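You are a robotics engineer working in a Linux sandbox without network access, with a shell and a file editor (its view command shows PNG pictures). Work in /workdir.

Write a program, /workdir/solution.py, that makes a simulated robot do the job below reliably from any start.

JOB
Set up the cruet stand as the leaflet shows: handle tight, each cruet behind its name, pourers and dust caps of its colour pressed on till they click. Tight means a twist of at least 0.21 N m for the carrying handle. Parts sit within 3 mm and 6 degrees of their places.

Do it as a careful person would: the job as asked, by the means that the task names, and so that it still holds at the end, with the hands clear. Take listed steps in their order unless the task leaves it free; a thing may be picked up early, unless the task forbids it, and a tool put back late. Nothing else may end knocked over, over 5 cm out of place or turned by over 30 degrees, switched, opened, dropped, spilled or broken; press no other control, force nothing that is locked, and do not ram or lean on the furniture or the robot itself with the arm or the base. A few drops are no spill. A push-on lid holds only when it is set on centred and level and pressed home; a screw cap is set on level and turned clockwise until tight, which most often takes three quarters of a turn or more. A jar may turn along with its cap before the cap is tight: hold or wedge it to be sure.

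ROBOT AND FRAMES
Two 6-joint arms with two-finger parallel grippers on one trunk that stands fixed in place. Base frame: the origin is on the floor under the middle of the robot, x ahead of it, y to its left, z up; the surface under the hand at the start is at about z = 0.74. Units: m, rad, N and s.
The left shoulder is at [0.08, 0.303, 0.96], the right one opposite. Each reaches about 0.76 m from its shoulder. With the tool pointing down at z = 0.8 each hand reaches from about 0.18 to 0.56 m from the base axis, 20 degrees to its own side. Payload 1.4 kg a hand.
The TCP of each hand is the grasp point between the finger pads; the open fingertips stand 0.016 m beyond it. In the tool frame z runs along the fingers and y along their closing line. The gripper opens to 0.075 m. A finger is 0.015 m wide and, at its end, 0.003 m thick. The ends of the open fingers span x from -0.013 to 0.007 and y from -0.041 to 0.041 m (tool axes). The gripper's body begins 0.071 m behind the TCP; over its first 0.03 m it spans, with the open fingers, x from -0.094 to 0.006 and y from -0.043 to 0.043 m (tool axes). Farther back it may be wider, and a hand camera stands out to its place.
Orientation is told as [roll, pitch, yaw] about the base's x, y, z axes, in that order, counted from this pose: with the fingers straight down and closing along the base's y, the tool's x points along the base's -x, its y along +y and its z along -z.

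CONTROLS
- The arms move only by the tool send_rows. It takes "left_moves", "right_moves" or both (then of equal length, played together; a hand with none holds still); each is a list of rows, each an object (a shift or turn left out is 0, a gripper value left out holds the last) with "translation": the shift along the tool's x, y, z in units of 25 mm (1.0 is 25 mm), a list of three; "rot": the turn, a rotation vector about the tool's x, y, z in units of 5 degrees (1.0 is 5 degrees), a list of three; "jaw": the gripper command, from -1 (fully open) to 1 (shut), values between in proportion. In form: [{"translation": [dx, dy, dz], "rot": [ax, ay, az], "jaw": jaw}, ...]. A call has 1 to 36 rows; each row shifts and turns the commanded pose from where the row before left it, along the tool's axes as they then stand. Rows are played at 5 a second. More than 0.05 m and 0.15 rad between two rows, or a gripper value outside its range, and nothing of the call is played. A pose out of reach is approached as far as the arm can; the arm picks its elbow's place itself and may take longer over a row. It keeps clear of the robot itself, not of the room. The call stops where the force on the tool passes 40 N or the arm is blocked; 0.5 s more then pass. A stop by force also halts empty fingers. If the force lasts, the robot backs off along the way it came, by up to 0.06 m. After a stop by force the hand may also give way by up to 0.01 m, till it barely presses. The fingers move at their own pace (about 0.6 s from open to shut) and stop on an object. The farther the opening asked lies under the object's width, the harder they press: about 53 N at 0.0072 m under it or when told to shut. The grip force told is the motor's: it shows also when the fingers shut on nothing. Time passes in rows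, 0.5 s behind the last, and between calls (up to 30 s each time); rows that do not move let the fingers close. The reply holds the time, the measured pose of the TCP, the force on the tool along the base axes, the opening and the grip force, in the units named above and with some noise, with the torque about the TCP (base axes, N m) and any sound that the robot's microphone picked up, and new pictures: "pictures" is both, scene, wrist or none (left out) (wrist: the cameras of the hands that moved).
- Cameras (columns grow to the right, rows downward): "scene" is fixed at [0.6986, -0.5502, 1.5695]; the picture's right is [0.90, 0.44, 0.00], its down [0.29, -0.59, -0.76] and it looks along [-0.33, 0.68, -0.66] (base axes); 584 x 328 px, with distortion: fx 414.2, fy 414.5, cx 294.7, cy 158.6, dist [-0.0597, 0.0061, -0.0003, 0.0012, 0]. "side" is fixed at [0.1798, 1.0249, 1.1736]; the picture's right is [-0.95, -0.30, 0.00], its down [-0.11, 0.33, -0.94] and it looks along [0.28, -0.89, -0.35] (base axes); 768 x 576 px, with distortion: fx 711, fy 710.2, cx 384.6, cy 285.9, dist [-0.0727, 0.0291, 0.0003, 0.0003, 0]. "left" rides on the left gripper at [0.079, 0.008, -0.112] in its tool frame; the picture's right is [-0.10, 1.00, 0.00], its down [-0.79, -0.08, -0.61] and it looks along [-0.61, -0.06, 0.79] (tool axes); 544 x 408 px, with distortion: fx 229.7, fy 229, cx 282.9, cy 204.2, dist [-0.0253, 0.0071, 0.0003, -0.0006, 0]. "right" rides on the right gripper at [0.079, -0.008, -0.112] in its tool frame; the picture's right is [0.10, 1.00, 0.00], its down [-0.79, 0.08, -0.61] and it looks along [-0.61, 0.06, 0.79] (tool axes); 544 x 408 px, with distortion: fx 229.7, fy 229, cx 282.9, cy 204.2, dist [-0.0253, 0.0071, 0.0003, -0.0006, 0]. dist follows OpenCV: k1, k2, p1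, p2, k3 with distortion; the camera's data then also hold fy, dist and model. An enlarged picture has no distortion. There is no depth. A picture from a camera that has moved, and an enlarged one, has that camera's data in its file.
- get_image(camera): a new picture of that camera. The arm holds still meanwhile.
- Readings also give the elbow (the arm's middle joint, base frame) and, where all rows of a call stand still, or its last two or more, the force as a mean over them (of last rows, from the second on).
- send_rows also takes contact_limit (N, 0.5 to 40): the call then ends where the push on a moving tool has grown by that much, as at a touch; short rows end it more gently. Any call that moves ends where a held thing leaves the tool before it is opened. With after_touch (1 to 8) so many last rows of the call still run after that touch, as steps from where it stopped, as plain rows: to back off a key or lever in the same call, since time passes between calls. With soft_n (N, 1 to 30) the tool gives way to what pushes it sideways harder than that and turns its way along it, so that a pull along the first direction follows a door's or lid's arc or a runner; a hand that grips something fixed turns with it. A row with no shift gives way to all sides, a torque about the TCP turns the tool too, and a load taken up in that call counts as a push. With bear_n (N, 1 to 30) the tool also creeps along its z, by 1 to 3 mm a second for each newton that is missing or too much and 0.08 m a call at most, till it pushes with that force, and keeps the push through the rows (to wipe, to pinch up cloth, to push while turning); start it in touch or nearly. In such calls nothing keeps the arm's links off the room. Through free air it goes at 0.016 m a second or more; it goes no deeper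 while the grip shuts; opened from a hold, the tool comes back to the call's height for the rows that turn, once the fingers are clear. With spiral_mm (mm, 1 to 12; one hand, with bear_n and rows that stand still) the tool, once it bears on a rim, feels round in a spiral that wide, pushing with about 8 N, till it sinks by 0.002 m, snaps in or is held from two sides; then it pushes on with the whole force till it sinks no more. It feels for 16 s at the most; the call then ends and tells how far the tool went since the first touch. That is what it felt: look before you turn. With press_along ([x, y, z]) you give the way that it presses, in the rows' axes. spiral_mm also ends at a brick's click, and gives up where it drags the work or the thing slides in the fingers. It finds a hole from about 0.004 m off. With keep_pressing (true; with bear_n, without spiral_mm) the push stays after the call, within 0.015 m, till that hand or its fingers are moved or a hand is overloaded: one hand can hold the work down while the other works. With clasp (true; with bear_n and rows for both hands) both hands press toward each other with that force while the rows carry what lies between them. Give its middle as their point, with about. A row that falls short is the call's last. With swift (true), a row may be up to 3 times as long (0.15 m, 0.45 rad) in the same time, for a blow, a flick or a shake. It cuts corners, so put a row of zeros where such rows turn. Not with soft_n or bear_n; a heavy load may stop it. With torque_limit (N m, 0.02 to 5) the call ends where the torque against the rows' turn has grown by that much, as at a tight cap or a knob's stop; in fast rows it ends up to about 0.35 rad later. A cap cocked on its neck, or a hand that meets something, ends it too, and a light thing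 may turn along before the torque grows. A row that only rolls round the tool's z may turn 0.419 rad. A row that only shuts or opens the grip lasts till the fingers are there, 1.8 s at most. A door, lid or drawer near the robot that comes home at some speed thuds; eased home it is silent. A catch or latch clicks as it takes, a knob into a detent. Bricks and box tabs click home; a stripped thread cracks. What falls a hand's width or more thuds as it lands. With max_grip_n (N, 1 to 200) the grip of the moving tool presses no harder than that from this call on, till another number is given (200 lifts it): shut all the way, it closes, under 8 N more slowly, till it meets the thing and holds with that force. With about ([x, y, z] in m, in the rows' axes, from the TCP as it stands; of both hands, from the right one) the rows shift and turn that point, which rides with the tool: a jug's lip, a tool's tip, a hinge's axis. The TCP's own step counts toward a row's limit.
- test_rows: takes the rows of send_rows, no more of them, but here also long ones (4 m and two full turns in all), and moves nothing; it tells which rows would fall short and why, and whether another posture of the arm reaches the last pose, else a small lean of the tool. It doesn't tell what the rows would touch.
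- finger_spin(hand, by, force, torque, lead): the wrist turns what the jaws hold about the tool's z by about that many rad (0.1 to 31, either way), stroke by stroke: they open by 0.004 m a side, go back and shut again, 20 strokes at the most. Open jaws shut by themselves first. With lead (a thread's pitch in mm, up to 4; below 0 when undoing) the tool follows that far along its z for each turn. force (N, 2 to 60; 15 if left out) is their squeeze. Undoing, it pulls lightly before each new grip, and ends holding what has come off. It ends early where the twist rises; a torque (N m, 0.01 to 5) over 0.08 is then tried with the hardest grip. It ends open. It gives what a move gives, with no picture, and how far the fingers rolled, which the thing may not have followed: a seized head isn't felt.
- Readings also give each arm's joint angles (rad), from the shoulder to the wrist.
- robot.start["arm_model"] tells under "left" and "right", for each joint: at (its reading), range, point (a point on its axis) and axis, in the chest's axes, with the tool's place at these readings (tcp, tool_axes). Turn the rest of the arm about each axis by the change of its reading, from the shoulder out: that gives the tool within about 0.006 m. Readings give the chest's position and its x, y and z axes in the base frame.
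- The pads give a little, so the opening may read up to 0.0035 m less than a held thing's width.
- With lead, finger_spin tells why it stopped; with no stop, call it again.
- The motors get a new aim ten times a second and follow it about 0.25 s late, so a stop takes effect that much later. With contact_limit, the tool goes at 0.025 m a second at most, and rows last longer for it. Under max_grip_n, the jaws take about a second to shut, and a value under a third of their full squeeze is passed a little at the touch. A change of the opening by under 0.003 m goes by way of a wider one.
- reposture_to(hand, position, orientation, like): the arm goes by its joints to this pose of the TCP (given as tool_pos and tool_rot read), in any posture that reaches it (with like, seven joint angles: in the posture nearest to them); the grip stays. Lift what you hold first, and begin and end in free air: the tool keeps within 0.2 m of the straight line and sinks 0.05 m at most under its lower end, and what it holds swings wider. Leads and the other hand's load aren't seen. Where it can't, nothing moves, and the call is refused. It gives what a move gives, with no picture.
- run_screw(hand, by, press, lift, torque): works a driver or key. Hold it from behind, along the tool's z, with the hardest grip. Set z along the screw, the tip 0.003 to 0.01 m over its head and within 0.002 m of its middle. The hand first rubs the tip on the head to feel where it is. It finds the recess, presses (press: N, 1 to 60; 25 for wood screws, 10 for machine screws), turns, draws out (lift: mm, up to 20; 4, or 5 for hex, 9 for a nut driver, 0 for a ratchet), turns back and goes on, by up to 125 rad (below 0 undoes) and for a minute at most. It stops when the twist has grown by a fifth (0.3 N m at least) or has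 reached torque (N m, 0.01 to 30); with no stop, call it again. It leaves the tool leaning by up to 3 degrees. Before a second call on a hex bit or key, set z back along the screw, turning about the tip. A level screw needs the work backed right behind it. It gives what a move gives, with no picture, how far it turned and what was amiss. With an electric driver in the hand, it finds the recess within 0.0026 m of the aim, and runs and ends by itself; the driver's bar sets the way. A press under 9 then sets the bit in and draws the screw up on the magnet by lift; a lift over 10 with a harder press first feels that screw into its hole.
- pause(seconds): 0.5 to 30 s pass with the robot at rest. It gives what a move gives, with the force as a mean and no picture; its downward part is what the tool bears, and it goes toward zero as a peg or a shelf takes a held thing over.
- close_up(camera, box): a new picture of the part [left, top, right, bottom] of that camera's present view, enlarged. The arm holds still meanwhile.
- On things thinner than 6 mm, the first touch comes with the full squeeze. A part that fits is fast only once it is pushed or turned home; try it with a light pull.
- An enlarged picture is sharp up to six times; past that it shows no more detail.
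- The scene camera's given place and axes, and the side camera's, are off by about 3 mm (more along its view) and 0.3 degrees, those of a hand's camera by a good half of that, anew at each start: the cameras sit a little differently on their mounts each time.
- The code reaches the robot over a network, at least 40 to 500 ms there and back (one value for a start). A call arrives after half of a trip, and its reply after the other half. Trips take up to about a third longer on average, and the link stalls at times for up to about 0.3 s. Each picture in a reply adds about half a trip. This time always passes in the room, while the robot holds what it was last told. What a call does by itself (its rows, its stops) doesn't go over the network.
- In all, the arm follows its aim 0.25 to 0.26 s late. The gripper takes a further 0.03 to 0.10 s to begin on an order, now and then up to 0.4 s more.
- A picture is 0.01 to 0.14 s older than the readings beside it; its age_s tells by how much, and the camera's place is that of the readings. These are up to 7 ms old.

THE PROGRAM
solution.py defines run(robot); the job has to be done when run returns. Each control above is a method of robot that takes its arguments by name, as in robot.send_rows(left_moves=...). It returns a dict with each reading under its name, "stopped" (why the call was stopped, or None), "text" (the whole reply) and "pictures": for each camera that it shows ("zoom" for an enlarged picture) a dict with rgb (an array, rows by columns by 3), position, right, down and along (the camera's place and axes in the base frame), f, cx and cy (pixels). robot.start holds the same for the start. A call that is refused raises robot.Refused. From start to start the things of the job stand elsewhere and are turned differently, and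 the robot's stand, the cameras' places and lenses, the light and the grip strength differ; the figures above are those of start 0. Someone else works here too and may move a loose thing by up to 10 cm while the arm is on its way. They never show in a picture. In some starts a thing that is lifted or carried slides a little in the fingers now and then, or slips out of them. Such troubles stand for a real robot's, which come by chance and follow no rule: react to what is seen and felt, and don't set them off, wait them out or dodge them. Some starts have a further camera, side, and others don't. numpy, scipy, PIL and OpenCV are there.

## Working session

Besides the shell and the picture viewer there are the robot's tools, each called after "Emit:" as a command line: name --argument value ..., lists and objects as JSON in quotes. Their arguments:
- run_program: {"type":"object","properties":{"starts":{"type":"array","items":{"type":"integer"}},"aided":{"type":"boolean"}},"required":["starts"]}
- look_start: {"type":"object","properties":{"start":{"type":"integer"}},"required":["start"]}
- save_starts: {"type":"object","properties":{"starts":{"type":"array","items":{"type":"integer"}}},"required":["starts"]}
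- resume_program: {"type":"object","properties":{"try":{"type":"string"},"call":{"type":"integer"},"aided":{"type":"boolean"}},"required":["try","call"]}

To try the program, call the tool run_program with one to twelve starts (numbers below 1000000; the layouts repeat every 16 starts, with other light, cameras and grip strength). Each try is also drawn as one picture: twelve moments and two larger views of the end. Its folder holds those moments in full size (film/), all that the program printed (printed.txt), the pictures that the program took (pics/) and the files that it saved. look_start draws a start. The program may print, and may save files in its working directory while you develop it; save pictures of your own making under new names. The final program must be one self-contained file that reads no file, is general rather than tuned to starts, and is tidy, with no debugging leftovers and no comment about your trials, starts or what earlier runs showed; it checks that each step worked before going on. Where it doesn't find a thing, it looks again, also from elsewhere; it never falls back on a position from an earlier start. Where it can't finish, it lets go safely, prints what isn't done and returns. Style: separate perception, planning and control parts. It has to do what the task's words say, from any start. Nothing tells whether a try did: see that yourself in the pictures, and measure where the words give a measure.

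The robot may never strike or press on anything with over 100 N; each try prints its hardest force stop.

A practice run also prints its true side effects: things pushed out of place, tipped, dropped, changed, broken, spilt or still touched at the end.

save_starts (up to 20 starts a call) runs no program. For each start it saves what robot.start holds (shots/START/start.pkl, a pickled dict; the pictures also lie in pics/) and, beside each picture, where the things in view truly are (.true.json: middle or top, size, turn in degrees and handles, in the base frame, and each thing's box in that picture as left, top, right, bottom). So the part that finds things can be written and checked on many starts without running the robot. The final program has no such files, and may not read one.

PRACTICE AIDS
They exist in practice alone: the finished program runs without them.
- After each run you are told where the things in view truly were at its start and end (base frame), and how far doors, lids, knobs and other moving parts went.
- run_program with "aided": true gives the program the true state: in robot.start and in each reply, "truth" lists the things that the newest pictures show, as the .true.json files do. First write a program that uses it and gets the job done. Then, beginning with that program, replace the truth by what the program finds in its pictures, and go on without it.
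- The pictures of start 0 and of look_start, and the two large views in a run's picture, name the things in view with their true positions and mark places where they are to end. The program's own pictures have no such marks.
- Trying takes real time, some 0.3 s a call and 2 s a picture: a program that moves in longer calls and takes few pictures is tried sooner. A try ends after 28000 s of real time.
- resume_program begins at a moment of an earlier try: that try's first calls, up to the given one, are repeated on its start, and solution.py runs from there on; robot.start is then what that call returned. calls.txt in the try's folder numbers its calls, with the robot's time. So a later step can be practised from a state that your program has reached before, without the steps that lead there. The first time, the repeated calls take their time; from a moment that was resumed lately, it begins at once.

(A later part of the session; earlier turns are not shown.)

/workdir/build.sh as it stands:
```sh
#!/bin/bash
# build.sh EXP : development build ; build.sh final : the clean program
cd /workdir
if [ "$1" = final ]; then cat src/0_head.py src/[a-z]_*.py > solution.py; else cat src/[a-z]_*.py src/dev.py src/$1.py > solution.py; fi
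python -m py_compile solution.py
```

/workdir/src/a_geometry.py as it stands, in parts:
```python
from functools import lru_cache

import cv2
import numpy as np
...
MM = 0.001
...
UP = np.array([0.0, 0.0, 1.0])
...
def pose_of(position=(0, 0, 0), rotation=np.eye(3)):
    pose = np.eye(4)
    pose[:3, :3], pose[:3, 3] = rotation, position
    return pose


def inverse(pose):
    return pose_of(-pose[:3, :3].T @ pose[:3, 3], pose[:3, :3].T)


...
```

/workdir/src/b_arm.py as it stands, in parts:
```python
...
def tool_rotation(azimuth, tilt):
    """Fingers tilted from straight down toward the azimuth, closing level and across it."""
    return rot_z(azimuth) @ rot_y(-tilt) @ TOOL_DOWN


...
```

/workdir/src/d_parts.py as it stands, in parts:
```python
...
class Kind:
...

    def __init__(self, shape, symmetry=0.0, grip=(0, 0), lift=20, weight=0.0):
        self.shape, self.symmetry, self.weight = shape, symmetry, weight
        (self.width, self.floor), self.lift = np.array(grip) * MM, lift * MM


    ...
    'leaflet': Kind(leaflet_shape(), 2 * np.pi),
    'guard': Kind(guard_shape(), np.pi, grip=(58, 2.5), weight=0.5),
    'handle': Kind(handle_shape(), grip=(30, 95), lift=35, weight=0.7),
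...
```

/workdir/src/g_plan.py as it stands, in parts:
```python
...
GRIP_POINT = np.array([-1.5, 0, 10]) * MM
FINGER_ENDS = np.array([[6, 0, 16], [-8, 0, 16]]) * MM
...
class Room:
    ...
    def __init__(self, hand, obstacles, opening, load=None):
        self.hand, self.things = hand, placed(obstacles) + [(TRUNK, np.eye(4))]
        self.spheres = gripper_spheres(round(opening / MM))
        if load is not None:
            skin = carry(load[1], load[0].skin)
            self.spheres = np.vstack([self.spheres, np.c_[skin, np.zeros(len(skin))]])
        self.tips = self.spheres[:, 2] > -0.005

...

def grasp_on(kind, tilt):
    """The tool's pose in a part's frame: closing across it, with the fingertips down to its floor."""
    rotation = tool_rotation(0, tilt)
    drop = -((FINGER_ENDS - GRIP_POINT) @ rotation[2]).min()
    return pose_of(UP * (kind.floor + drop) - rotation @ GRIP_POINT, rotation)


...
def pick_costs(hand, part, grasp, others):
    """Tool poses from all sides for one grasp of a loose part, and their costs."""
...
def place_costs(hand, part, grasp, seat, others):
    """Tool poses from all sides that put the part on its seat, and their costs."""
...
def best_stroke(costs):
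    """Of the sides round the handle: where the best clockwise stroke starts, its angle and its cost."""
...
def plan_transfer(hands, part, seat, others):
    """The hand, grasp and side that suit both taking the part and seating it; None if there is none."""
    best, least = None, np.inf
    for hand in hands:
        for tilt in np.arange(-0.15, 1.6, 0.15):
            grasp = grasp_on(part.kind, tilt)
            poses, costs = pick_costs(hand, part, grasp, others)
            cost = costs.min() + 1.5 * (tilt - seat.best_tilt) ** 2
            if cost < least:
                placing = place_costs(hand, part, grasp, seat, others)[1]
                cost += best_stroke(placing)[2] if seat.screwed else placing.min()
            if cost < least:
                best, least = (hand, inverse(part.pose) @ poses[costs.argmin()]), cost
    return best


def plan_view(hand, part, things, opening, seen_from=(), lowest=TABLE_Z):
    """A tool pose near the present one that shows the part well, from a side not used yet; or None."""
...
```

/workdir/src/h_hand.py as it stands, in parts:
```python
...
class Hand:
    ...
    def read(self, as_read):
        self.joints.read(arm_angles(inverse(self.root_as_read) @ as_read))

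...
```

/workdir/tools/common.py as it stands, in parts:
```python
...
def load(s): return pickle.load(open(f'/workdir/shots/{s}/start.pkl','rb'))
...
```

View /workdir/v/a.png

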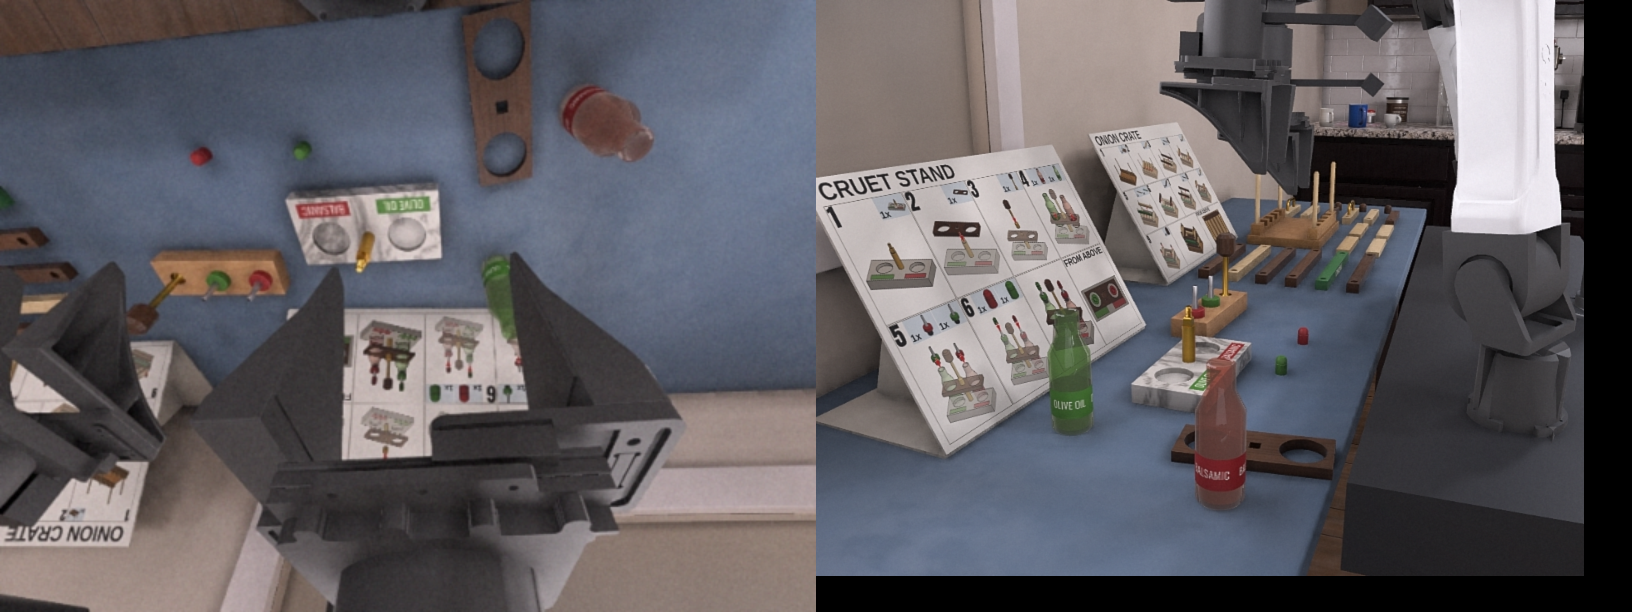

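```bash
cd /workdir && python - <<'E'
import re
p='src/g_plan.py'; s=open(p).read()
s=s.replace('''def grasp_on(kind, tilt):
    """The tool's pose in a part's frame: closing across it, with the fingertips down to its floor."""
    rotation = tool_rotation(0, tilt)
    drop = -((FINGER_ENDS - GRIP_POINT) @ rotation[2]).min()
    return pose_of(UP * (kind.floor + drop) - rotation @ GRIP_POINT, rotation)
''','''def grasp_on(kind, tilt, offset=0.0):
    """The tool's pose in a part's frame: closing across it, with the fingertips down to its floor."""
    rotation = tool_rotation(0, tilt)
    drop = -((FINGER_ENDS - GRIP_POINT) @ rotation[2]).min()
    return pose_of((offset, 0, kind.floor + drop) - rotation @ GRIP_POINT, rotation)
''')
s=s.replace('''    best, least = None, np.inf
    for hand in hands:
        for tilt in np.arange(-0.15, 1.6, 0.15):
            grasp = grasp_on(part.kind, tilt)
            poses, costs = pick_costs(hand, part, grasp, others)
            cost = costs.min() + 1.5 * (tilt - seat.best_tilt) ** 2
            if cost < least:
                placing = place_costs(hand, part, grasp, seat, others)[1]
                cost += best_stroke(placing)[2] if seat.screwed else placing.min()
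            if cost < least:
                best, least = (hand, inverse(part.pose) @ poses[costs.argmin()]), cost
    return best
''','''    best, least = None, np.inf
    choices = sorted((1.5 * (tilt - seat.best_tilt) ** 2 + 20 * abs(offset), tilt, offset)
                     for tilt in np.arange(-0.15, 1.6, 0.15) for offset in part.kind.offsets)
    for (cost, tilt, offset), hand in product(choices, hands):
        if cost < least:
            grasp = grasp_on(part.kind, tilt, offset)
            poses, costs = pick_costs(hand, part, grasp, others)
            cost += costs.min()
        if cost < least:
            placing = place_costs(hand, part, grasp, seat, others)[1]
            cost += best_stroke(placing)[2] if seat.screwed else placing.min()
        if cost < least:
            best, least = (hand, inverse(part.pose) @ poses[costs.argmin()]), cost
    return best
''')
open(p,'w').write(s)
p='src/a_geometry.py'; s=open(p).read()
s=s.replace("from functools import lru_cache\n","from functools import lru_cache\nfrom itertools import product\n")
open(p,'w').write(s)
p='src/d_parts.py'; s=open(p).read()
s=s.replace('''    def __init__(self, shape, symmetry=0.0, grip=(0, 0), lift=20, weight=0.0):
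        self.shape, self.symmetry, self.weight = shape, symmetry, weight
''','''    def __init__(self, shape, symmetry=0.0, grip=(0, 0), offsets=(0,), lift=20, weight=0.0):
        self.shape, self.symmetry, self.weight, self.offsets = shape, symmetry, weight, np.array(offsets) * MM
''')
s=s.replace("grip=(58, 2.5), weight=0.5)","grip=(58, 2.5), offsets=(0, 22, -22, 45, -45), weight=0.5)")
open(p,'w').write(s)
E
cd tools && python planoff.py 2 6 && cd .. && ./build.sh exp4
```

```text
start 2 []
    guard        left   tilt 0.00 pick az    7 c 1.18 | place az  -90 c 0.04 route 2 
    handle       right  tilt 0.60 pick az  -63 c 0.00 | place az  100 c 0.00 route 3 stroke 110
    green cruet  left   tilt 0.60 pick az  -35 c 0.00 | place az  -90 c 0.00 route 2 
    red cruet    right  tilt 0.75 pick az   73 c 0.00 | place az   60 c 0.00 route 2 
    green pourer left   tilt 0.60 pick az  -23 c 0.02 | place az  -80 c 0.29 route 3 
    red pourer   right  tilt 0.30 pick az  -33 c 0.02 | place az   90 c 0.24 route 2 
    green cap    left   tilt 0.30 pick az  -60 c 0.02 | place az  -10 c 0.18 route 3 
    red cap      left   tilt 0.30 pick az  -87 c 0.02 | place az  -80 c 0.18 route 3 
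     4.2 s
start 6 []
    guard        left   tilt 0.00 pick az  -86 c 0.03 | place az  -84 c 0.00 route 2 
    handle       left   tilt 0.75 pick az  -88 c 0.00 | place az   36 c 0.00 route 3 stroke 130
    green cruet  left   tilt 0.60 pick az  -49 c 0.00 | place az  -84 c 0.00 route 2 
    red cruet    left   tilt 0.90 pick az  -53 c 0.00 | place az   36 c 0.12 route 3 
    green pourer left   tilt 0.45 pick az  -68 c 0.02 | place az  -74 c 0.27 route 3 
    red pourer   right  tilt 0.45 pick az  -48 c 0.02 | place az   86 c 0.27 route 2 
    green cap    left   tilt 0.30 pick az  -60 c 0.02 | place az  -84 c 0.18 route 3 
    red cap      left   tilt 0.30 pick az  -67 c 0.02 | place az  -84 c 0.18 route 2 
     4.4 s
```

Emit:
run_program --starts '[2,6]' --aided true

```text
start 2: the program ran to its end; ended at 520 s after 434 calls; force stops 0; side effects: none; picture: runs/008_start2/film.png
truly, at the start (base frame, m): marble base middle [0.4, 0.064, 0.787], turned -90.0 degrees; walnut guard middle [0.28, 0.22, 0.746], turned -173.0 degrees; oil cruet middle [0.478, 0.227, 0.804], turned -35.0 degrees; vinegar cruet middle [0.288, 0.3, 0.804], turned 173.0 degrees; carrying handle middle [0.451, -0.207, 0.806], turned -93.0 degrees; green pourer middle [0.455, -0.147, 0.783], turned -93.0 degrees; green dust cap middle [0.306, 0.008, 0.751], turned -60.0 degrees; red pourer middle [0.458, -0.089, 0.783], turned -93.0 degrees; red dust cap middle [0.303, -0.106, 0.751], turned -87.0 degrees; peg block middle [0.454, -0.149, 0.754], turned -93.0 degrees; leaflet middle [0.642, 0.117, 0.873], turned -93.0 degrees
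truly, at the end (base frame, m): marble base middle [0.4, 0.064, 0.787], turned -90.0 degrees; walnut guard middle [0.408, 0.064, 0.816], turned -94.0 degrees; oil cruet middle [0.41, 0.112, 0.82], turned -91.0 degrees; vinegar cruet middle [0.405, 0.016, 0.821], turned 151.0 degrees; carrying handle middle [0.492, 0.081, 0.753], turned -130.0 degrees; green pourer middle [0.41, 0.112, 0.899], turned -153.0 degrees; green dust cap middle [0.41, 0.112, 0.927], turned -81.0 degrees; red pourer middle [0.401, 0.012, 0.9], turned 19.0 degrees; red dust cap middle [0.399, 0.011, 0.928], turned 8.0 degrees; long dark slat middle [0.275, -0.498, 0.749], turned -90.0 degrees; green name slat middle [0.33, -0.498, 0.749], turned -90.0 degrees; long dark slat middle [0.385, -0.498, 0.749], turned -90.0 degrees; long dark slat middle [0.44, -0.498, 0.749], turned -90.0 degrees; long pale slat middle [0.495, -0.498, 0.749], turned -90.0 degrees; peg block middle [0.454, -0.149, 0.754], turned -93.0 degrees; long dark slat middle [0.55, -0.498, 0.749], turned -90.0 degrees

start 6: the program ran to its end; ended at 500 s after 415 calls; force stops 0; side effects: none; picture: runs/008_start6/film.png
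truly, at the start (base frame, m): marble base middle [0.407, 0.118, 0.787], turned -84.0 degrees; walnut guard middle [0.275, 0.263, 0.746], turned -86.0 degrees; oil cruet middle [0.464, 0.301, 0.804], turned -49.0 degrees; vinegar cruet middle [0.402, 0.389, 0.804], turned -53.0 degrees; carrying handle middle [0.431, -0.182, 0.806], turned -108.0 degrees; green pourer middle [0.45, -0.125, 0.783], turned -108.0 degrees; green dust cap middle [0.264, -0.051, 0.751], turned -60.0 degrees; red pourer middle [0.467, -0.07, 0.783], turned -108.0 degrees; red dust cap middle [0.233, 0.001, 0.751], turned -67.0 degrees; peg block middle [0.449, -0.127, 0.754], turned -108.0 degrees; leaflet middle [0.619, 0.13, 0.873], turned -90.0 degrees
truly, at the end (base frame, m): marble base middle [0.407, 0.118, 0.787], turned -84.0 degrees; walnut guard middle [0.417, 0.119, 0.816], turned -83.0 degrees; oil cruet middle [0.413, 0.166, 0.82], turned -85.0 degrees; vinegar cruet middle [0.422, 0.072, 0.82], turned 35.0 degrees; carrying handle middle [0.416, 0.119, 0.887], turned -153.0 degrees; green pourer middle [0.413, 0.166, 0.899], turned -124.0 degrees; green dust cap middle [0.413, 0.166, 0.927], turned -93.0 degrees; red pourer middle [0.422, 0.072, 0.899], turned 15.0 degrees; red dust cap middle [0.422, 0.072, 0.927], turned 5.0 degrees; long dark slat middle [0.225, -0.448, 0.749], turned -90.0 degrees; green name slat middle [0.28, -0.448, 0.749], turned -90.0 degrees; long dark slat middle [0.335, -0.448, 0.749], turned -90.0 degrees; long dark slat middle [0.39, -0.448, 0.749], turned -90.0 degrees; long pale slat middle [0.445, -0.448, 0.749], turned -90.0 degrees; long dark slat middle [0.5, -0.448, 0.749], turned -90.0 degrees; floor board middle [0.225, -0.673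, 0.747], turned -90.0 degrees
```

View /workdir/runs/008_start6/film.png

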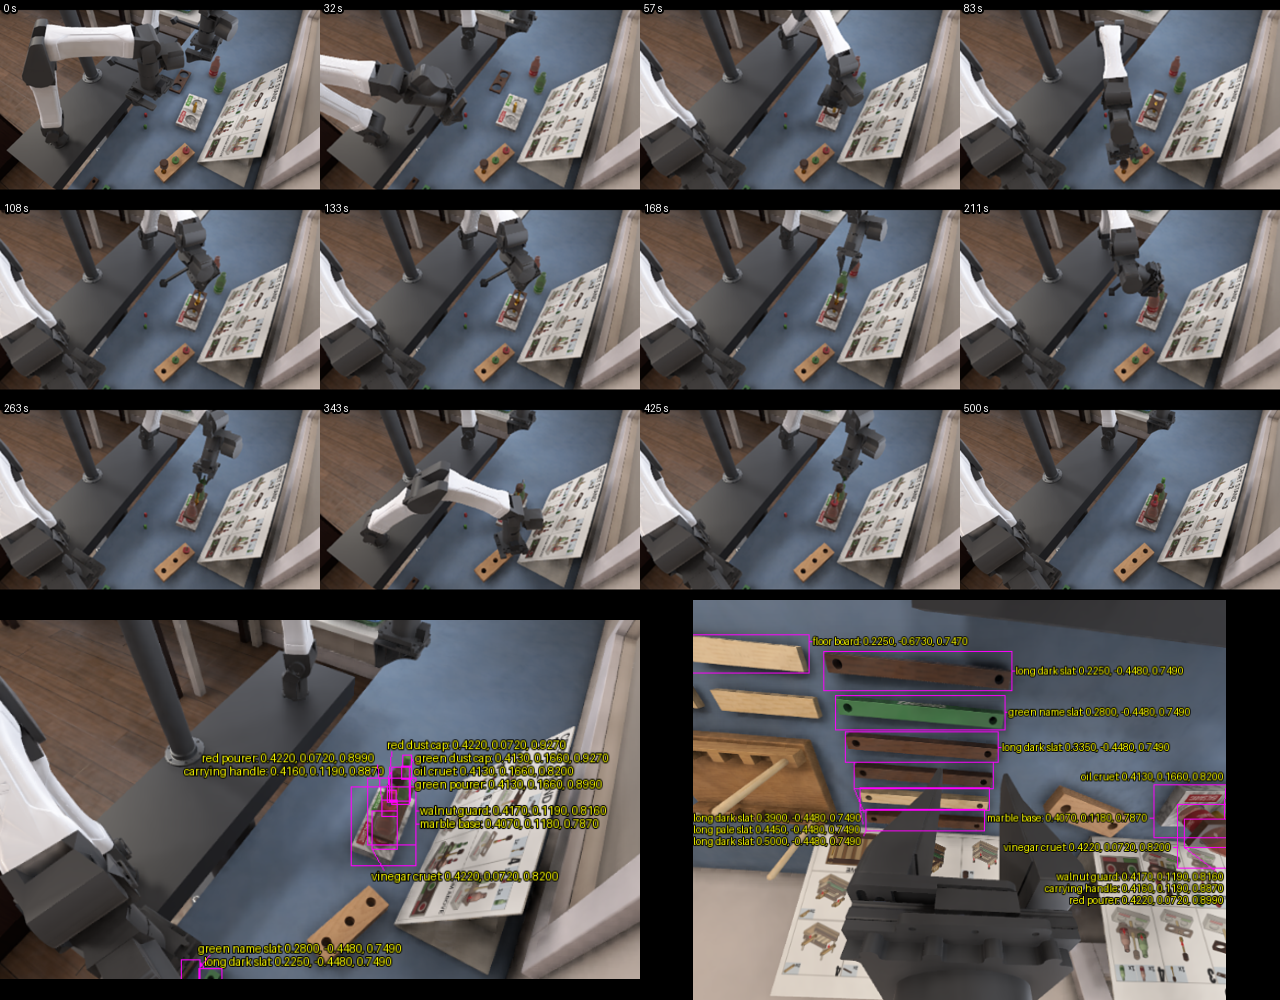

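```bash
cd /workdir && cut -c1-230 runs/008_start6/dbg.txt | sed -n 9,140p
```

```text
[16] ===== guard left tilt 0.0
[21]    fit guard 0.88 [-1.99  0.57  0.02]
[23]    fit guard 0.87 [-0.08 -0.03 -0.1 ]
[29]    fit guard 0.85 [-0.07 -0.03  0.  ]
[32]    fit guard 0.78 [ 0.04 -0.06 -0.14] base 0.92 [-0.94 -0.85 -0.54]
[36]    fit guard 0.79 [ 0.01 -0.02 -0.05] base 0.90 [ 0.29 -0.13  0.37]
[40] before [-0.21 -0.04 -3.07  0.14  2.75 -2.65]
[41] entered [ 0.65 -0.03  3.58 -9.53 -9.18 -2.43]
[42] deeper [-1.24  0.98  7.   -2.3   2.61  2.15] [4.8, -2.8, -0.9]
[43]    fit guard 0.79 [ 0.03 -0.02  0.03] base 0.85 [ 0.47 -0.1   0.02]
[43] seen [-1.81  0.76  7.28 -4.08  2.03  3.45]
[44] down [-1.36  0.33 -9.26 -4.07  2.67  3.35] [2.6, -3.7, 8.3]
[45]    fit guard 0.78 [0.01 0.01 0.  ] base 0.89 [ 0.58  0.58 -0.37]
[45] seen [-1.79  0.1  -9.   -5.8   1.51  3.16]
[47] wiggled [ 0.77  0.07  0.69 -0.17 -3.83 -0.32]
[50]    fit guard 0.79 [1.08 1.11 0.06] base 0.95 [-0.03  0.62  0.27]
[50] released guard [-0.36  0.34 -0.89 -5.32 -5.29  6.31]
[50] truth {'name': 'walnut guard', 'centre': [0.416, 0.119, 0.816], 'size': [0.154, 0.058, 0.012], 'yaw': -84.0, 'tilt': 0, 'foot_top_z': [0.81, 0.822]} {'name': 'marble base', 'centre': [0.407, 0.118, 0.787], 'size': [0.176, 0.0
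[50] ===== handle left tilt 0.5999999999999996
[53]    fit handle 0.85 [ 2.62 -2.13  5.31]
[59]    fit handle 0.60 [0.83 1.05 1.22]
[65]    fit handle 0.72 [-2.08  0.79 -0.19]
[68]    fit handle 0.64 [-0.18 -0.26  0.18] base 0.95 [-1.19  1.36 -1.7 ] guard 0.87 [-0.74  1.17 -1.37]
[72]    fit handle 0.72 [-0.11 -0.01  0.18] base 0.94 [ 0.21 -0.34 -0.13] guard 0.87 [ 0.22 -0.37 -0.12]
[74] before [-0.34  0.13 -2.67 -7.77 -8.51 -2.54]
[75] entered [ -2.13   1.39  -0.86  -9.26 -10.71  -3.2 ]
[76] deeper [-3.75  2.48 -0.95  9.13 15.7   0.38] [1.4, -1.1, 4.4]
[77]    fit handle 0.74 [-0.23 -0.02  0.1 ] base 0.97 [-0.29  0.4  -0.62] guard 0.87 [-0.19  0.32 -0.62]
[77] seen [-3.61  2.71 -1.26  9.11 15.34  1.07]
[79]    fit handle 0.70 [-0.04 -0.04  0.14] base 0.97 [ 0.09  0.27 -0.1 ] guard 0.87 [ 0.11  0.22 -0.09]
[80] before [  0.27   0.55  -3.39  -8.85 -11.65   2.44]
[81] entered [ -1.06   1.44  -1.66 -10.46 -13.85   2.45]
[82] deeper [-1.57  1.72 -2.07  8.43 13.56  6.48] [2.4, -3.6, 4.2]
[83]    fit handle 0.71 [-0.06 -0.08  0.08] base 0.96 [ 0.34 -0.42 -0.35] guard 0.87 [ 0.32 -0.37 -0.35]
[83] seen [-1.27  1.44 -1.4   8.88 14.76  6.29]
[86]    fit handle 0.68 [-0.12 -0.01  0.1 ] base 0.97 [0.32 0.37 0.32] guard 0.87 [0.27 0.33 0.32]
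[89] before [ 0.29  0.22 -3.01 -1.   -6.3  -0.38]
[90] entered [  0.32   0.16  -1.48  -7.02 -14.85  -0.56]
[91] deeper [-0.55  0.36 -2.09  8.45 10.33  1.33] [2.9, -3.5, 4.9]
[92]    fit handle 0.72 [0.03 0.01 0.18] base 0.96 [ 0.36 -0.42 -0.05] guard 0.88 [ 0.32 -0.36 -0.05]
[92] seen [-0.16  0.27 -1.9   7.41 10.15  2.1 ]
[95]    fit handle 0.71 [-0.23 -0.11  0.01] base 0.97 [-0.61  0.5  -0.27] guard 0.88 [-0.5   0.4  -0.28]
[96] before [ 0.36 -0.09 -2.51 -6.02 -8.03 -7.76]
[97] entered [ -0.     0.08  -2.07 -14.08 -18.9   -7.05]
[98] deeper [-0.45  0.08 -2.32 -0.97  1.67  5.85] [2.3, -2.2, 3.9]
[99]    fit handle 0.74 [ 0.02 -0.04  0.19] base 0.96 [ 0.41 -0.17  0.13] guard 0.87 [ 0.35 -0.15  0.13]
[99] seen [-0.01  0.24 -2.31 -0.37  1.9   5.85]
[103]    fit handle 0.69 [-0.19 -0.08  0.03] base 0.95 [ 0.12 -0.11  0.03] guard 0.88 [ 0.11 -0.08  0.02]
[106] before [ -0.49   0.12  -2.97  -9.18 -13.27   0.79]
[107] entered [ -0.2   -0.08  -2.52 -13.21 -19.16  -0.04]
[108] deeper [-0.73  0.25 -2.37  4.96  7.16  2.18] [1.1, -1.9, 3.5]
[109]    fit handle 0.73 [0.01 0.02 0.22] base 0.97 [0.29 0.15 0.06] guard 0.87 [0.26 0.17 0.06]
[109] seen [-0.7   0.52 -2.48  4.34  8.72  3.13]
[110] down [ -1.57  -0.74 -13.47   1.22  13.69   4.1 ] [-1.2, -1.6, 9.6]
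[111]    fit handle 0.75 [-0.23 -0.02  0.03] base 0.97 [ 0.05 -0.21 -0.51] guard 0.87 [ 0.09 -0.17 -0.51]
[111] seen [ -1.76  -0.57 -13.55  -0.23  15.2    4.55]
[112] turn 0 35.0 h 13.54706758046098 miss [ 0.37  1.08  7.64 -5.23 -2.66  1.84] wrench [-1.89  1.69 -2.23 -0.57 -0.89 -0.23] [0.09, 0.04, 0.05]  -84.0
[113] turn 0 70.0 h 15.40380458197732 miss [ 1.22  2.38  0.65 -3.83  3.21 -3.05] wrench [ 0.57  0.07 -0.46 -0.    0.08 -0.03] [-0.02, 0.04, 0.03]  -84.0
[114] turn 0 105.0 h 16.124937272809834 miss [ -3.24  -5.53 -13.49  -0.94 -13.34   3.98] wrench [ 2.74 -1.54  3.69  0.62  1.18 -0.2 ] [0.02, -0.08, 0.06]  -84.0
[115] turn 0 140.0 h 9.354724989916408 miss [ -4.75   4.09  -3.74  -2.37 -20.01  -1.09] wrench [ 2.5  -1.43  0.75  0.32  0.92 -0.3 ] [0.08, -0.01, 0.03]  -84.0
[119]    fit handle 0.71 [ 1.04 -3.96  0.55] base 0.96 [ 1.91 -2.57  1.4 ] guard 0.76 [ 1.37 -2.24  1.43]
[119] released handle [   -5.45     1.66     8.41    -2.86    -6.68 -1212.51]
[119] truth {'name': 'carrying handle', 'centre': [0.416, 0.119, 0.887], 'size': [0.03, 0.029, 0.12], 'yaw': -153.0, 'tilt': 0, 'foot_top_z': [0.827, 0.947]} {'name': 'marble base', 'centre': [0.407, 0.118, 0.787], 'size': [0.176,
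[119] ===== green cruet left tilt 0.7499999999999996
[123]    fit green cruet 0.90 [1.12 5.06 3.38]
[126]    fit green cruet 0.82 [ 0.38 -0.41  0.49]
[131]    fit green cruet 0.80 [0.06 0.17 1.03]
[134]    fit green cruet 0.91 [0.15 0.41 0.18] base 0.95 [-0.16  0.1  -1.  ] guard 0.80 [-0.06 -0.02 -1.01]
[137]    fit green cruet 0.90 [0.01 0.05 0.1 ] base 0.99 [-0.14  0.65 -0.64] guard 0.85 [-0.07  0.64 -0.64]
[142] before [-0.39 -0.58 -3.23 -5.71 -6.91  4.97]
[143] entered [ -0.55  -0.55   3.15  -7.15 -19.84   4.04]
[144] deeper [-0.22 -0.51 10.65 -3.84 -4.47 -3.11] [1.9, 1.0, -0.8]
[145]    fit green cruet 0.89 [ 0.01  0.13 -0.03] base 0.98 [-0.2  -0.    0.01] guard 0.40 [-0.24 -0.01  0.03]
[145] seen [-1.21 -0.53 11.55 -5.87 -5.7  -4.46]
[146] down [ 0.98 -1.23 -2.03  4.89 -2.93 -3.42] [0.5, 0.9, 4.8]
[147]    fit green cruet 0.85 [-0.08 -0.13 -0.13] base 1.00 [ 0.74  1.06 -0.12] guard 0.44 [ 0.65  0.99 -0.05]
[147] seen [ 0.46  0.12 -1.18  6.25 -4.48 -3.38]
[150]    fit green cruet 0.85 [0.02 0.72 0.35] base 0.98 [-0.07 -0.43  0.09] guard 0.41 [-0.19 -0.43  0.09]
[150] released green cruet [ -1.07  -0.39   1.45 -11.16  -6.56   3.34]
[150] truth {'name': 'oil cruet', 'centre': [0.411, 0.165, 0.82], 'size': [0.044, 0.044, 0.128], 'yaw': -84.0, 'tilt': 0, 'foot_top_z': [0.756, 0.884]} {'name': 'marble base', 'centre': [0.407, 0.118, 0.787], 'size': [0.176, 0.09,
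[150] ===== red cruet left tilt 0.8999999999999999
[154]    fit red cruet 0.84 [-2.49  3.22  1.61]
[160]    fit red cruet 0.80 [0.15 0.87 0.28]
[165]    fit red cruet 0.87 [-0.24  0.06  1.08]
[169]    fit red cruet 0.84 [-0.03 -0.01 -0.16] base 0.00 [2.22 1.3  0.43] guard 0.68 [2.02 1.04 0.43]
[173]    fit red cruet 0.83 [-0.02 -0.04  0.02] base 0.00 [ 0.17  0.16 -0.11] guard 0.59 [ 0.23 -0.19 -0.11]
[181] before [-0.44  1.45 -2.97  0.29 -8.4  -2.73]
[182] entered [ -1.86   0.96  -0.97  -2.53 -11.17  -6.42]
[183] deeper [-1.94  0.68  7.12  4.43 -1.95 -3.99] [0.6, -3.2, 0.7]
[184]    fit red cruet 0.82 [-0.1   0.04  0.11] base 0.00 [ 0.  0. -0.] guard 0.19 [-0. -0. -0.]
[184] seen [-1.89  0.69  7.69  1.83 -2.17 -4.02]
[185] down [ -0.51  -1.15  -5.3  -15.83   3.38  10.84] [-3.2, 0.0, 4.4]
[186]    fit red cruet 0.79 [ 0.19  0.12 -0.25] base 0.74 [-1.15  0.87 -0.6 ] guard 0.25 [-0.99  0.74 -0.6 ]
[186] seen [ -1.67  -0.61  -4.87 -15.7    3.49  10.79]
[189]    fit red cruet 0.63 [-1.2  -1.95 -0.27] base 0.76 [ 0.36 -0.79  0.51] guard 0.36 [ 0.21 -0.62  0.51]
[189] released red cruet [   0.61    0.09    3.96   61.    -64.29 2081.9 ]
[189] truth {'name': 'vinegar cruet', 'centre': [0.418, 0.071, 0.821], 'size': [0.044, 0.044, 0.128], 'yaw': 35.0, 'tilt': 4, 'foot_top_z': [0.755, 0.887]} {'name': 'marble base', 'centre': [0.407, 0.118, 0.787], 'size': [0.176, 0
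[189] ===== green pourer left tilt 0.4500000000000002
[194]    fit green pourer 0.82 [-1.1  -0.66  3.16]
[198]    fit green pourer 0.78 [-0.83 -0.67  0.29]
[203]    fit green pourer 0.76 [-0.34  0.74  2.45]
[207]    fit green pourer 0.76 [-0.01  0.01  0.05] green cruet 1.00 [-2.71  2.29  0.03] base 1.00 [-2.72  2.32 -0.52] guard 0.23 [-2.28  1.98 -0.52]
[211]    fit green pourer 0.77 [-0.01 -0.   -0.01] green cruet 1.00 [-0.73 -0.64  0.63] base 1.00 [-0.78 -0.67  0.57] guard 0.17 [-0.71 -0.6   0.57]
[216] before [ 0.69  0.08 -2.37 -4.04 -8.67 -3.32]
[217] entered [ -0.96   0.58   2.64  -7.46 -21.15  -3.11]
[218] deeper [-2.8   1.68  2.52  6.66 18.18  4.31] [4.0, 0.1, 3.3]
[219]    fit green pourer 0.75 [0.02 0.12 0.06] green cruet 1.00 [ 0.09  0.59 -0.36] base 1.00 [ 0.15  0.6  -0.39] guard 0.38 [ 0.22  0.59 -0.39]
[219] seen [-3.5   1.25  2.76  4.06 19.14  4.06]
[221]    fit green pourer 0.80 [ 0. -0. -0.] green cruet 1.00 [-0.04 -0.09  0.23] base 1.00 [-0.   -0.09  0.24] guard 0.34 [-0.01 -0.06  0.24]
[223] before [ -0.07  -0.14  -2.2   -3.35 -13.65   4.04]
[224] entered [ -1.75   0.24   2.43  -6.09 -23.91   3.78]
[225] deeper [-4.53  2.02  2.34  3.72 21.44  1.91] [3.2, -0.1, 2.5]
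[226]    fit green pourer 0.70 [-0.04  0.11  0.05] green cruet 0.96 [-0.01 -0.12  0.13] base 1.00 [ 0.02 -0.13  0.12] guard 0.23 [-0.   -0.12  0.12]
[226] seen [-5.34  2.01  3.    1.31 21.13  2.64]
[229]    fit green pourer 0.80 [ 0.02 -0.06 -0.02] green cruet 1.00 [0.26 0.09 0.1 ] base 1.00 [0.3 0.1 0.1] guard 0.32 [0.25 0.1  0.1 ]
[235] before [ 0.21 -0.43 -2.71 -5.6  -1.43 -2.22]
[236] entered [-1.11 -0.16  0.67 -8.07 -8.76 -2.27]
[237] deeper [-2.21  0.82  2.58  2.46 19.06  4.49] [2.9, -0.8, 4.4]
[238]    fit green pourer 0.71 [0.02 0.1  0.04] green cruet 0.96 [ 0.29  0.15 -0.4 ] base 1.00 [ 0.27  0.12 -0.39] guard 0.32 [ 0.3   0.14 -0.39]
[238] seen [-3.05  0.76  2.89  0.63 20.17  3.94]
[241]    fit green pourer 0.81 [ 0.01 -0.02  0.  ] green cruet 0.98 [-0.83 -0.22  0.02] base 1.00 [-0.84 -0.2   0.04] guard 0.26 [-0.74 -0.2   0.04]
[249] before [ 2.88 -0.42 -1.01  0.84 -6.45  0.84]
[250] entered [ -1.28   0.09   2.25  -0.6  -11.94  -0.75]
[251] deeper [-4.36  0.6   2.17  5.18 15.13 -1.99] [1.5, 0.5, 3.2]
[252]    fit green pourer 0.74 [-0.06  0.07  0.03] green cruet 0.71 [ 0.45 -0.17 -0.21] base 1.00 [ 0.34 -0.15 -0.19] guard 0.24 [ 0.3  -0.16 -0.19]
[252] seen [-4.76  0.52  2.63  3.25 14.56 -2.67]
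[256]    fit green pourer 0.82 [ 0.04 -0.02  0.01] green cruet 1.00 [-0.55  0.35 -0.2 ] base 1.00 [-0.51  0.39 -0.23] guard 0.14 [-0.42  0.35 -0.23]
[260] before [-0.13 -0.68 -4.48 -1.24  3.2  -0.67]
[261] entered [ -0.41   1.31   1.05  -4.93 -10.66   1.66]
[262] deeper [-3.87  2.26  1.92  4.04 22.08  1.65] [2.0, 0.2, 4.4]
[263]    fit green pourer 0.69 [-0.05  0.11  0.02] green cruet 0.09 [ 0.13 -0.2   0.13] base 1.00 [ 0.12 -0.2   0.15] guard 0.25 [ 0.1  -0.18  0.15]
[263] seen [-4.73  2.22  2.7   1.76 22.66  1.65]
```

```bash
cd /workdir && grep -vE "   fit|before|entered|deeper" runs/008_start6/dbg.txt | cut -c1-200 | sed -n 38,140p; python - <<'E'
import pickle
L=pickle.load(open('/workdir/runs/008_start6/log.pkl','rb'))
ks=set()
for n,k,r in L: ks|=set(r)
print(ks)
for i,(n,k,r) in enumerate(L):
    t=r.get('text','')
    if 'sound' in t or 'click' in t or 'thud' in t: print(i,[l for l in t.split('\n') if 'sound' in l or 'click' in l or 'thud' in l][:3])
E
```

```text
[252] seen [-4.76  0.52  2.63  3.25 14.56 -2.67]
[263] seen [-4.73  2.22  2.7   1.76 22.66  1.65]
[264] down [-0.02  2.7   1.63  9.43  0.88  3.51] [0.7, -0.9, 4.5]
[265] seen [-0.28  2.97  2.47  8.46 -0.13  4.35]
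[266] press 3 [0.58 2.65 1.64 8.45 1.21 4.34] [0.0, -0.8, 1.3] 
[267] press 6 [ 0.85  2.06  2.54  5.41 -1.18  3.75] [-3.8, -0.7, 2.2] 
[268] press 10 [ 0.36  1.38  3.04 -0.26 -7.7   3.08] [-2.7, -0.7, 7.0] 
[269] press 14 [ 1.72  0.56  3.7   0.54 -3.85  3.31] [0.3, -0.8, 11.4] 
[270] press 19 [ 1.64  0.4   4.86 -0.79 -5.99  3.15] [-1.6, -0.2, 17.9] 
[271] press 25 [  4.39  -0.37   6.93  -2.99 -13.87   3.54] [-0.3, -0.7, 22.4] 
[273] seen [-0.05  2.34  1.95  8.46  3.09  4.8 ]
[276] released green pourer [   0.68    0.08   -0.54    4.45   -2.68 -703.04]
[276] truth {'name': 'green pourer', 'centre': [0.412, 0.166, 0.899], 'size': [0.028, 0.027, 0.062], 'yaw': -125.0, 'tilt': 0, 'foot_top_z': [0.868, 0.93]} {'name': 'marble base', 'centre': [0.407, 0.
[276] ===== red pourer right tilt 0.2999999999999998
[310] seen [ 0.58 -1.34 11.35  2.09  0.36  0.16]
[311] down [-0.62 -2.73  1.88 -5.26  4.12 -0.88] [2.4, 1.5, 0.2]
[312] seen [-1.09 -3.47  1.38 -5.82  5.3  -1.25]
[313] press 3 [ 1.33  0.77  1.97  2.91 -2.85  0.86] [-2.0, -1.7, -1.0] 
[314] press 6 [ 0.29 -0.46  3.03 -0.8  -1.    0.79] [-2.4, -3.1, 3.2] 
[315] press 10 [-0.48 -0.18  3.9  -0.71 -1.32  1.44] [2.5, 2.8, 8.6] 
[316] press 14 [ 0.19  0.19  5.88 -1.02 -3.06  1.13] [0.1, 0.6, 11.7] 
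[317] press 19 [ 1.8   0.97  6.89  0.25 -4.25 -0.1 ] [0.9, 1.5, 17.3] 
[318] press 25 [ 4.17  2.98 10.34  6.01 -9.02 -1.12] [-0.2, 0.8, 24.6] 
[320] seen [ -0.25  -2.16   2.55 -10.76   9.69  -2.68]
[323] released red pourer [   8.29   -3.55   -2.08   32.64   60.62 -346.47]
[323] truth {'name': 'red pourer', 'centre': [0.422, 0.072, 0.899], 'size': [0.028, 0.027, 0.062], 'yaw': 15.0, 'tilt': 0, 'foot_top_z': [0.868, 0.93]} {'name': 'marble base', 'centre': [0.407, 0.118,
[323] ===== green cap left tilt 0.2999999999999998
[351] seen [-3.61  0.6   2.44 10.32 26.81  0.36]
[359] seen [-0.43  0.9   9.96  1.42 -4.92  5.43]
[360] down [-0.78  0.98 -3.47  9.39 19.47  3.54] [-2.0, 1.2, 3.0]
[361] seen [-2.23  1.1  -3.39 10.76 20.67  3.66]
[362] press 3 [ 0.62  0.34 -3.25  0.51 -4.58 -2.31] [-2.8, 0.8, 1.9] 
[363] press 6 [ 0.71  0.3  -2.98  1.44 -1.69 -2.4 ] [1.6, -1.3, 6.6] 
[364] press 10 [ 0.34  0.26 -1.06 -2.12 -9.93  1.64] [-2.9, -1.4, 9.7] 
[365] press 14 [ 1.47 -0.31 -0.9  -0.57 -1.96  1.55] [0.5, -1.2, 11.7] 
[366] press 19 [ 0.46 -0.55  0.02 -6.18 -9.93  1.33] [-1.8, -0.4, 18.4] 
[367] press 25 [  3.05  -1.34   2.37  -8.02 -16.74  -3.55] [0.1, -1.1, 23.5] 
[369] seen [-0.45 -0.67 -3.76  5.51  2.88 -7.94]
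[372] released green cap [  0.19   0.24   4.19   1.46  -7.47 531.46]
[372] truth {'name': 'green dust cap', 'centre': [0.413, 0.166, 0.927], 'size': [0.015, 0.014, 0.022], 'yaw': -93.0, 'tilt': 0, 'foot_top_z': [0.916, 0.938]} {'name': 'marble base', 'centre': [0.407, 
[372] ===== red cap left tilt 0.2999999999999998
[400] seen [-0.82 -0.14  9.24 -2.43  2.98  1.01]
[401] down [-3.93  1.99 -3.17  6.57 16.63  1.28] [-1.1, 0.8, 5.1]
[402] seen [-3.4   0.36 -2.17  5.12 16.09 -0.63]
[403] press 3 [ 0.57 -1.46 -3.25 -6.79 -4.12  0.53] [-3.5, 3.0, 0.8] 
[404] press 6 [ 0.66 -1.38 -3.25 -6.82 -4.24  0.76] [-2.4, 0.9, 1.6] 
[405] press 10 [ 0.85 -1.42 -2.69 -6.8  -4.84 -0.66] [1.2, 0.9, 7.6] 
[406] press 14 [ 1.07 -1.36 -0.73 -8.58 -9.07 -0.81] [0.2, 1.0, 10.4] 
[407] press 19 [ 1.43 -1.32  0.47 -7.37 -7.92 -0.79] [0.1, 0.1, 16.5] 
[408] press 25 [  2.95  -2.07   2.98  -8.67 -10.29  -1.14] [0.0, 0.0, 21.6] 
[410] seen [ 0.62 -0.37 -3.43  3.9   7.02 -1.4 ]
[413] released red cap [   0.11    0.63    3.38  -23.22   -1.62 -173.03]
[413] truth {'name': 'red dust cap', 'centre': [0.422, 0.072, 0.927], 'size': [0.015, 0.014, 0.022], 'yaw': 5.0, 'tilt': 0, 'foot_top_z': [0.916, 0.938]} {'name': 'marble base', 'centre': [0.407, 0.11
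{'1.85 times; it has an f, cx and cy of its own', '2.79 times; it has an f, cx and cy of its own', '2.30 times; it has an f, cx and cy of its own', '3.31 times; it has an f, cx and cy of its own', '3.54 times; it has an f, cx and cy of its own', '4.38 times; it has an f, cx and cy of its own', '3.52 times; it has an f, cx and cy of its own', '1.72 times; it has an f, cx and cy of its own', '1.67 times; it has an f, cx and cy of its own', '2.28 times; it has an f, cx and cy of its own', 'right_force', '3.87 times; it has an f, cx and cy of its own', 'left_finger_force', '1.79 times; it has an f, cx and cy of its own', '1.83 times; it has an f, cx and cy of its own', "right joints allow a turn about the tool's z of", '6.47 times; it has an f, cx and cy of its own', 'time_s', 'right_elbow', '1.80 times; it has an f, cx and cy of its own', '2.34 times; it has an f, cx and cy of its own', 'left_mean force', '4.43 times; it has an f, cx and cy of its own', '2.80 times; it has an f, cx and cy of its own', '1.86 times; it has an f, cx and cy of its own', 'right_joint angles', '2.25 times; it has an f, cx and cy of its own', "left joints allow a turn about the tool's z of", '1.81 times; it has an f, cx and cy of its own', '2.03 times; it has an f, cx and cy of its own', 'right_finger_force', 'truth', '3.39 times; it has an f, cx and cy of its own', '4.67 times; it has an f, cx and cy of its own', '2.36 times; it has an f, cx and cy of its own', 'left_joint angles', '3.61 times; it has an f, cx and cy of its own', '4.84 times; it has an f, cx and cy of its own', 'left_gripper_width', 'text', '1.84 times; it has an f, cx and cy of its own', 'left_tool_rot', '2.64 times; it has an f, cx and cy of its own', '3.37 times; it has an f, cx and cy of its own', '3.99 times; it has an f, cx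 and cy of its own', 'heard', '2.31 times; it has an f, cx and cy of its own', 'chest axes', '4.47 times; it has an f, cx and cy of its own', 'left_moment', '1.59 times; it has an f, cx and cy of its own', '3.76 times; it has an f, cx and cy of its own', '4.24 times; it has an f, cx and cy of its own', '2.77 times; it has an f, cx and cy of its own', '3.95 times; it has an f, cx and cy of its own', 'right_tool_pos', '2.29 times; it has an f, cx and cy of its own', '2.98 times; it has an f, cx and cy of its own', 'left_tool_pos', '5.79 times; it has an f, cx and cy of its own', 'left_force', '1.64 times; it has an f, cx and cy of its own', 'stopped', '2.99 times; it has an f, cx and cy of its own', 'right_mean force', '5.80 times; it has an f, cx and cy of its own', 'right_gripper_width', 'arm_model', '2.75 times; it has an f, cx and cy of its own', '1.78 times; it has an f, cx and cy of its own', '2.66 times; it has an f, cx and cy of its own', '4.33 times; it has an f, cx and cy of its own', '4.58 times; it has an f, cx and cy of its own', '2.37 times; it has an f, cx and cy of its own', '4.48 times; it has an f, cx and cy of its own', 'pictures', '2.06 times; it has an f, cx and cy of its own', '1.82 times; it has an f, cx and cy of its own', '2.95 times; it has an f, cx and cy of its own', 'left_elbow', '2.97 times; it has an f, cx and cy of its own', '3.62 times; it has an f, cx and cy of its own', '2.21 times; it has an f, cx and cy of its own', '3.42 times; it has an f, cx and cy of its own', '3.70 times; it has an f, cx and cy of its own', '1.99 times; it has an f, cx and cy of its own', 'right_moment', '2.93 times; it has an f, cx and cy of its own', '2.14 times; it has an f, cx and cy of its own', 'chest position', 'right_tool_rot'}
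```

```bash
cd /workdir && python - <<'E'
import pickle
for run in ('008_start6','008_start2'):
    L=pickle.load(open(f'/workdir/runs/{run}/log.pkl','rb'))
    for i,(n,k,r) in enumerate(L):
        if 'heard' in r: print(run,i,r['heard'])
i=[i for i,(n,k,r) in enumerate(L) if 'heard' in r][0]
print(L[i][2]['text'][:1500])
E
grep -vE "   fit|entered|press" runs/008_start2/dbg.txt | cut -c1-180 | sed -n 1,60p
```

```text
008_start6 264 snap
008_start6 316 snap
008_start6 364 snap
008_start6 406 snap
008_start2 277 snap
008_start2 342 snap
008_start2 384 snap
008_start2 425 snap
time_s: 329.4
left_tool_pos: [0.4119, 0.1276, 0.8979]
left_tool_rot: [-0.068, -0.591, -1.396]
left_force: [-0.6, -2.1, 6.3]
left_mean force: [0.08, -1.31, 7.44]
left_moment: [-0.06, -0.12, -0.01]
left_gripper_width: 0.026
left_finger_force: 59.0
left_joint angles: [0.316, 0.361, 0.0, 1.751, 0.791, 1.021, -1.033]
left_elbow: [0.1681, 0.2652, 1.2071]
right_tool_pos: [0.2445, -0.3798, 0.9813]
right_tool_rot: [-0.018, 0.022, -0.016]
right_force: [-1.1, 0.4, 0.2]
right_mean force: [-0.01, 0.72, 0.16]
right_moment: [0.0, -0.01, -0.01]
right_gripper_width: 0.037
right_finger_force: 0.0
right_joint angles: [-0.323, -0.099, 0.0, 1.918, 1.339, 1.595, -0.305]
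right_elbow: [0.054, -0.2981, 1.2229]
left joints allow a turn about the tool's z of: [0.873, -3.316]
chest position: [0.0001, -0.0, 0.9599]
chest axes: [[1.0, 0.0, 0.0001], [0.0, 1.0, 0.0001], [-0.0001, -0.0001, 1.0]]
heard: snap
[16] ===== guard left tilt 0.0
[42] before [ 0.64  0.01 -2.74 -1.4  -8.4   4.42]
[44] deeper [-1.62  0.61 11.09  2.07  0.27 -1.18] [0.6, 0.3, -0.7]
[45] seen [-1.91  0.45 10.48  1.78 -0.16 -0.22]
[46] down [-1.37  1.47 -8.89  9.91  3.24  0.63] [0.8, 1.8, 7.7]
[47] seen [-1.84  0.52 -9.4  15.79  2.16  1.32]
[49] wiggled [-2.06  1.4  -8.76 10.9   3.72 -3.15]
[51] wiggled [-0.41  0.63  1.82 -4.02  0.33  3.53]
[54] released guard [ 0.33  0.16 -0.72 -1.96  0.97 -6.95]
[54] truth {'name': 'walnut guard', 'centre': [0.409, 0.064, 0.816], 'size': [0.154, 0.058, 0.012], 'yaw': -91.0, 'tilt': 0, 'foot_top_z': [0.81, 0.822]} {'name': 'marble base', 'c
[54] ===== handle right tilt 0.5999999999999996
[85] before [ 1.52  0.62 -0.54  6.32 -5.24 -6.32]
[87] deeper [ 0.56 -0.57 -0.97 -9.25  6.09  1.86] [6.4, 4.6, 3.2]
[88] seen [  1.91   0.48  -1.28 -11.99   5.89   3.23]
[97] before [-0.56 -0.3  -1.54  0.21 -1.75 -0.47]
[99] deeper [-2.17 -2.31 -1.31 -9.11  8.86  0.43] [2.9, 1.8, 3.1]
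[100] seen [-0.49 -1.1  -1.33 -9.66  8.29  0.24]
[106] before [-0.09  0.15 -3.67  4.17 -4.08 -6.71]
[108] deeper [ -1.63  -1.6   -1.15 -10.95  10.38  -0.36] [2.9, 1.9, 2.3]
[109] seen [ -0.11  -0.57  -1.33 -12.01   9.63  -0.72]
[119] before [ 0.23  0.08 -3.65  5.61 -9.35 -2.79]
[121] deeper [ -3.11  -2.86  -1.   -16.48  14.9    5.57] [3.2, 2.8, 2.0]
[122] seen [ -1.07  -1.79  -1.41 -16.97  13.13   4.87]
[130] before [ 0.5   0.13 -3.77 -4.52 -3.63  2.21]
[132] deeper [ -3.08  -3.99  -1.12 -19.23  13.36   2.12] [5.5, 2.8, 4.7]
[133] seen [ -1.35  -2.49  -1.3  -18.53  12.59   0.75]
[134] down [ -3.29  -4.82 -11.88 -25.35  17.85  -0.05] [0.0, -0.8, 5.1]
[135] seen [ -1.2   -4.32 -12.65 -28.8   16.8   -0.93]
[136] turn 0 25.0 h 12.652973126330291 miss [ -2.13 -11.19  17.69   0.17   5.52   2.5 ] wrench [-10.67  -9.63  -5.46   3.88  -3.72  -0.69] [0.04, -0.01, 0.0]  -90.0
[140] released handle [  -5.73    6.92   16.37   20.93  -13.77 2354.24]
[140] truth {'name': 'carrying handle', 'centre': [0.492, 0.081, 0.753], 'size': [0.03, 0.029, 0.12], 'yaw': -130.0, 'tilt': 86, 'foot_top_z': [0.734, 0.772]} {'name': 'marble base
[140] ===== green cruet left tilt 0.7499999999999996
[166] before [ 0.1   0.59 -3.31 -4.66 -9.42  4.32]
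[168] deeper [-1.2   0.5   8.78  0.1   0.25 -1.39] [3.3, -0.6, -0.6]
[169] seen [ 0.36 -0.04  7.65  0.44  0.65 -2.64]
[170] down [-1.75  0.59 -0.46  2.73 -0.96 -3.02] [2.4, 1.1, 3.7]
[171] seen [-0.13  0.94 -1.13  5.23 -1.19 -4.51]
[174] released green cruet [  0.72  -0.13   1.27  -7.04 -29.06   4.47]
[174] truth {'name': 'oil cruet', 'centre': [0.409, 0.11, 0.82], 'size': [0.044, 0.044, 0.128], 'yaw': -90.0, 'tilt': 0, 'foot_top_z': [0.756, 0.884]} {'name': 'marble base', 'cent
[174] ===== red cruet right tilt 0.7499999999999996
[195] before [-0.26 -0.01 -2.77  4.61 -8.29 -3.23]
[197] deeper [-0.92  1.04  8.79 -1.98  1.38  3.31] [1.7, 0.5, -1.5]
[198] seen [-0.23  1.4   8.19 -4.34  2.48  2.96]
[199] down [-0.21 -0.88 -3.91 -2.06  5.26  1.75] [-0.3, -1.5, 6.1]
[200] seen [-0.56 -0.45 -4.16 -4.41  7.61  2.34]
[203] released red cruet [   -1.12     0.63     2.38   -18.46    87.71 -2095.55]
[203] truth {'name': 'vinegar cruet', 'centre': [0.406, 0.016, 0.821], 'size': [0.044, 0.044, 0.128], 'yaw': 149.0, 'tilt': 4, 'foot_top_z': [0.755, 0.887]} {'name': 'marble base',
[203] ===== green pourer left tilt 0.5999999999999996
[224] before [ -0.15   0.37  -3.12  -6.52 -12.22   1.88]
[226] deeper [-2.55  2.37  3.09  9.08 20.26  1.08] [2.0, -0.3, 3.6]
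[227] seen [-1.67  1.99  2.36  7.84 21.37 -1.99]
[234] before [-0.53 -0.03 -3.13  0.31  0.47 -4.11]
[236] deeper [-4.85  1.82  2.95  5.13 19.11  1.  ] [2.2, 0.2, 4.0]
[237] seen [-3.85  0.95  1.89  3.47 20.24 -1.35]
[247] before [ 1.18 -0.18 -3.36  1.29 -0.4  -1.05]
[249] deeper [-3.11  0.88  2.93  5.05 11.04 -1.91] [3.1, -0.3, 3.4]
[250] seen [-1.99  0.89  2.18  1.46 10.7  -3.05]
[254] before [ 0.56 -0.04 -3.24 -3.48 -9.83  2.78]
[256] deeper [-2.54  0.86  2.86  8.02 15.32 -0.92] [2.3, -0.1, 2.7]
[257] seen [-1.65  0.46  2.04  6.52 15.7  -1.27]
```

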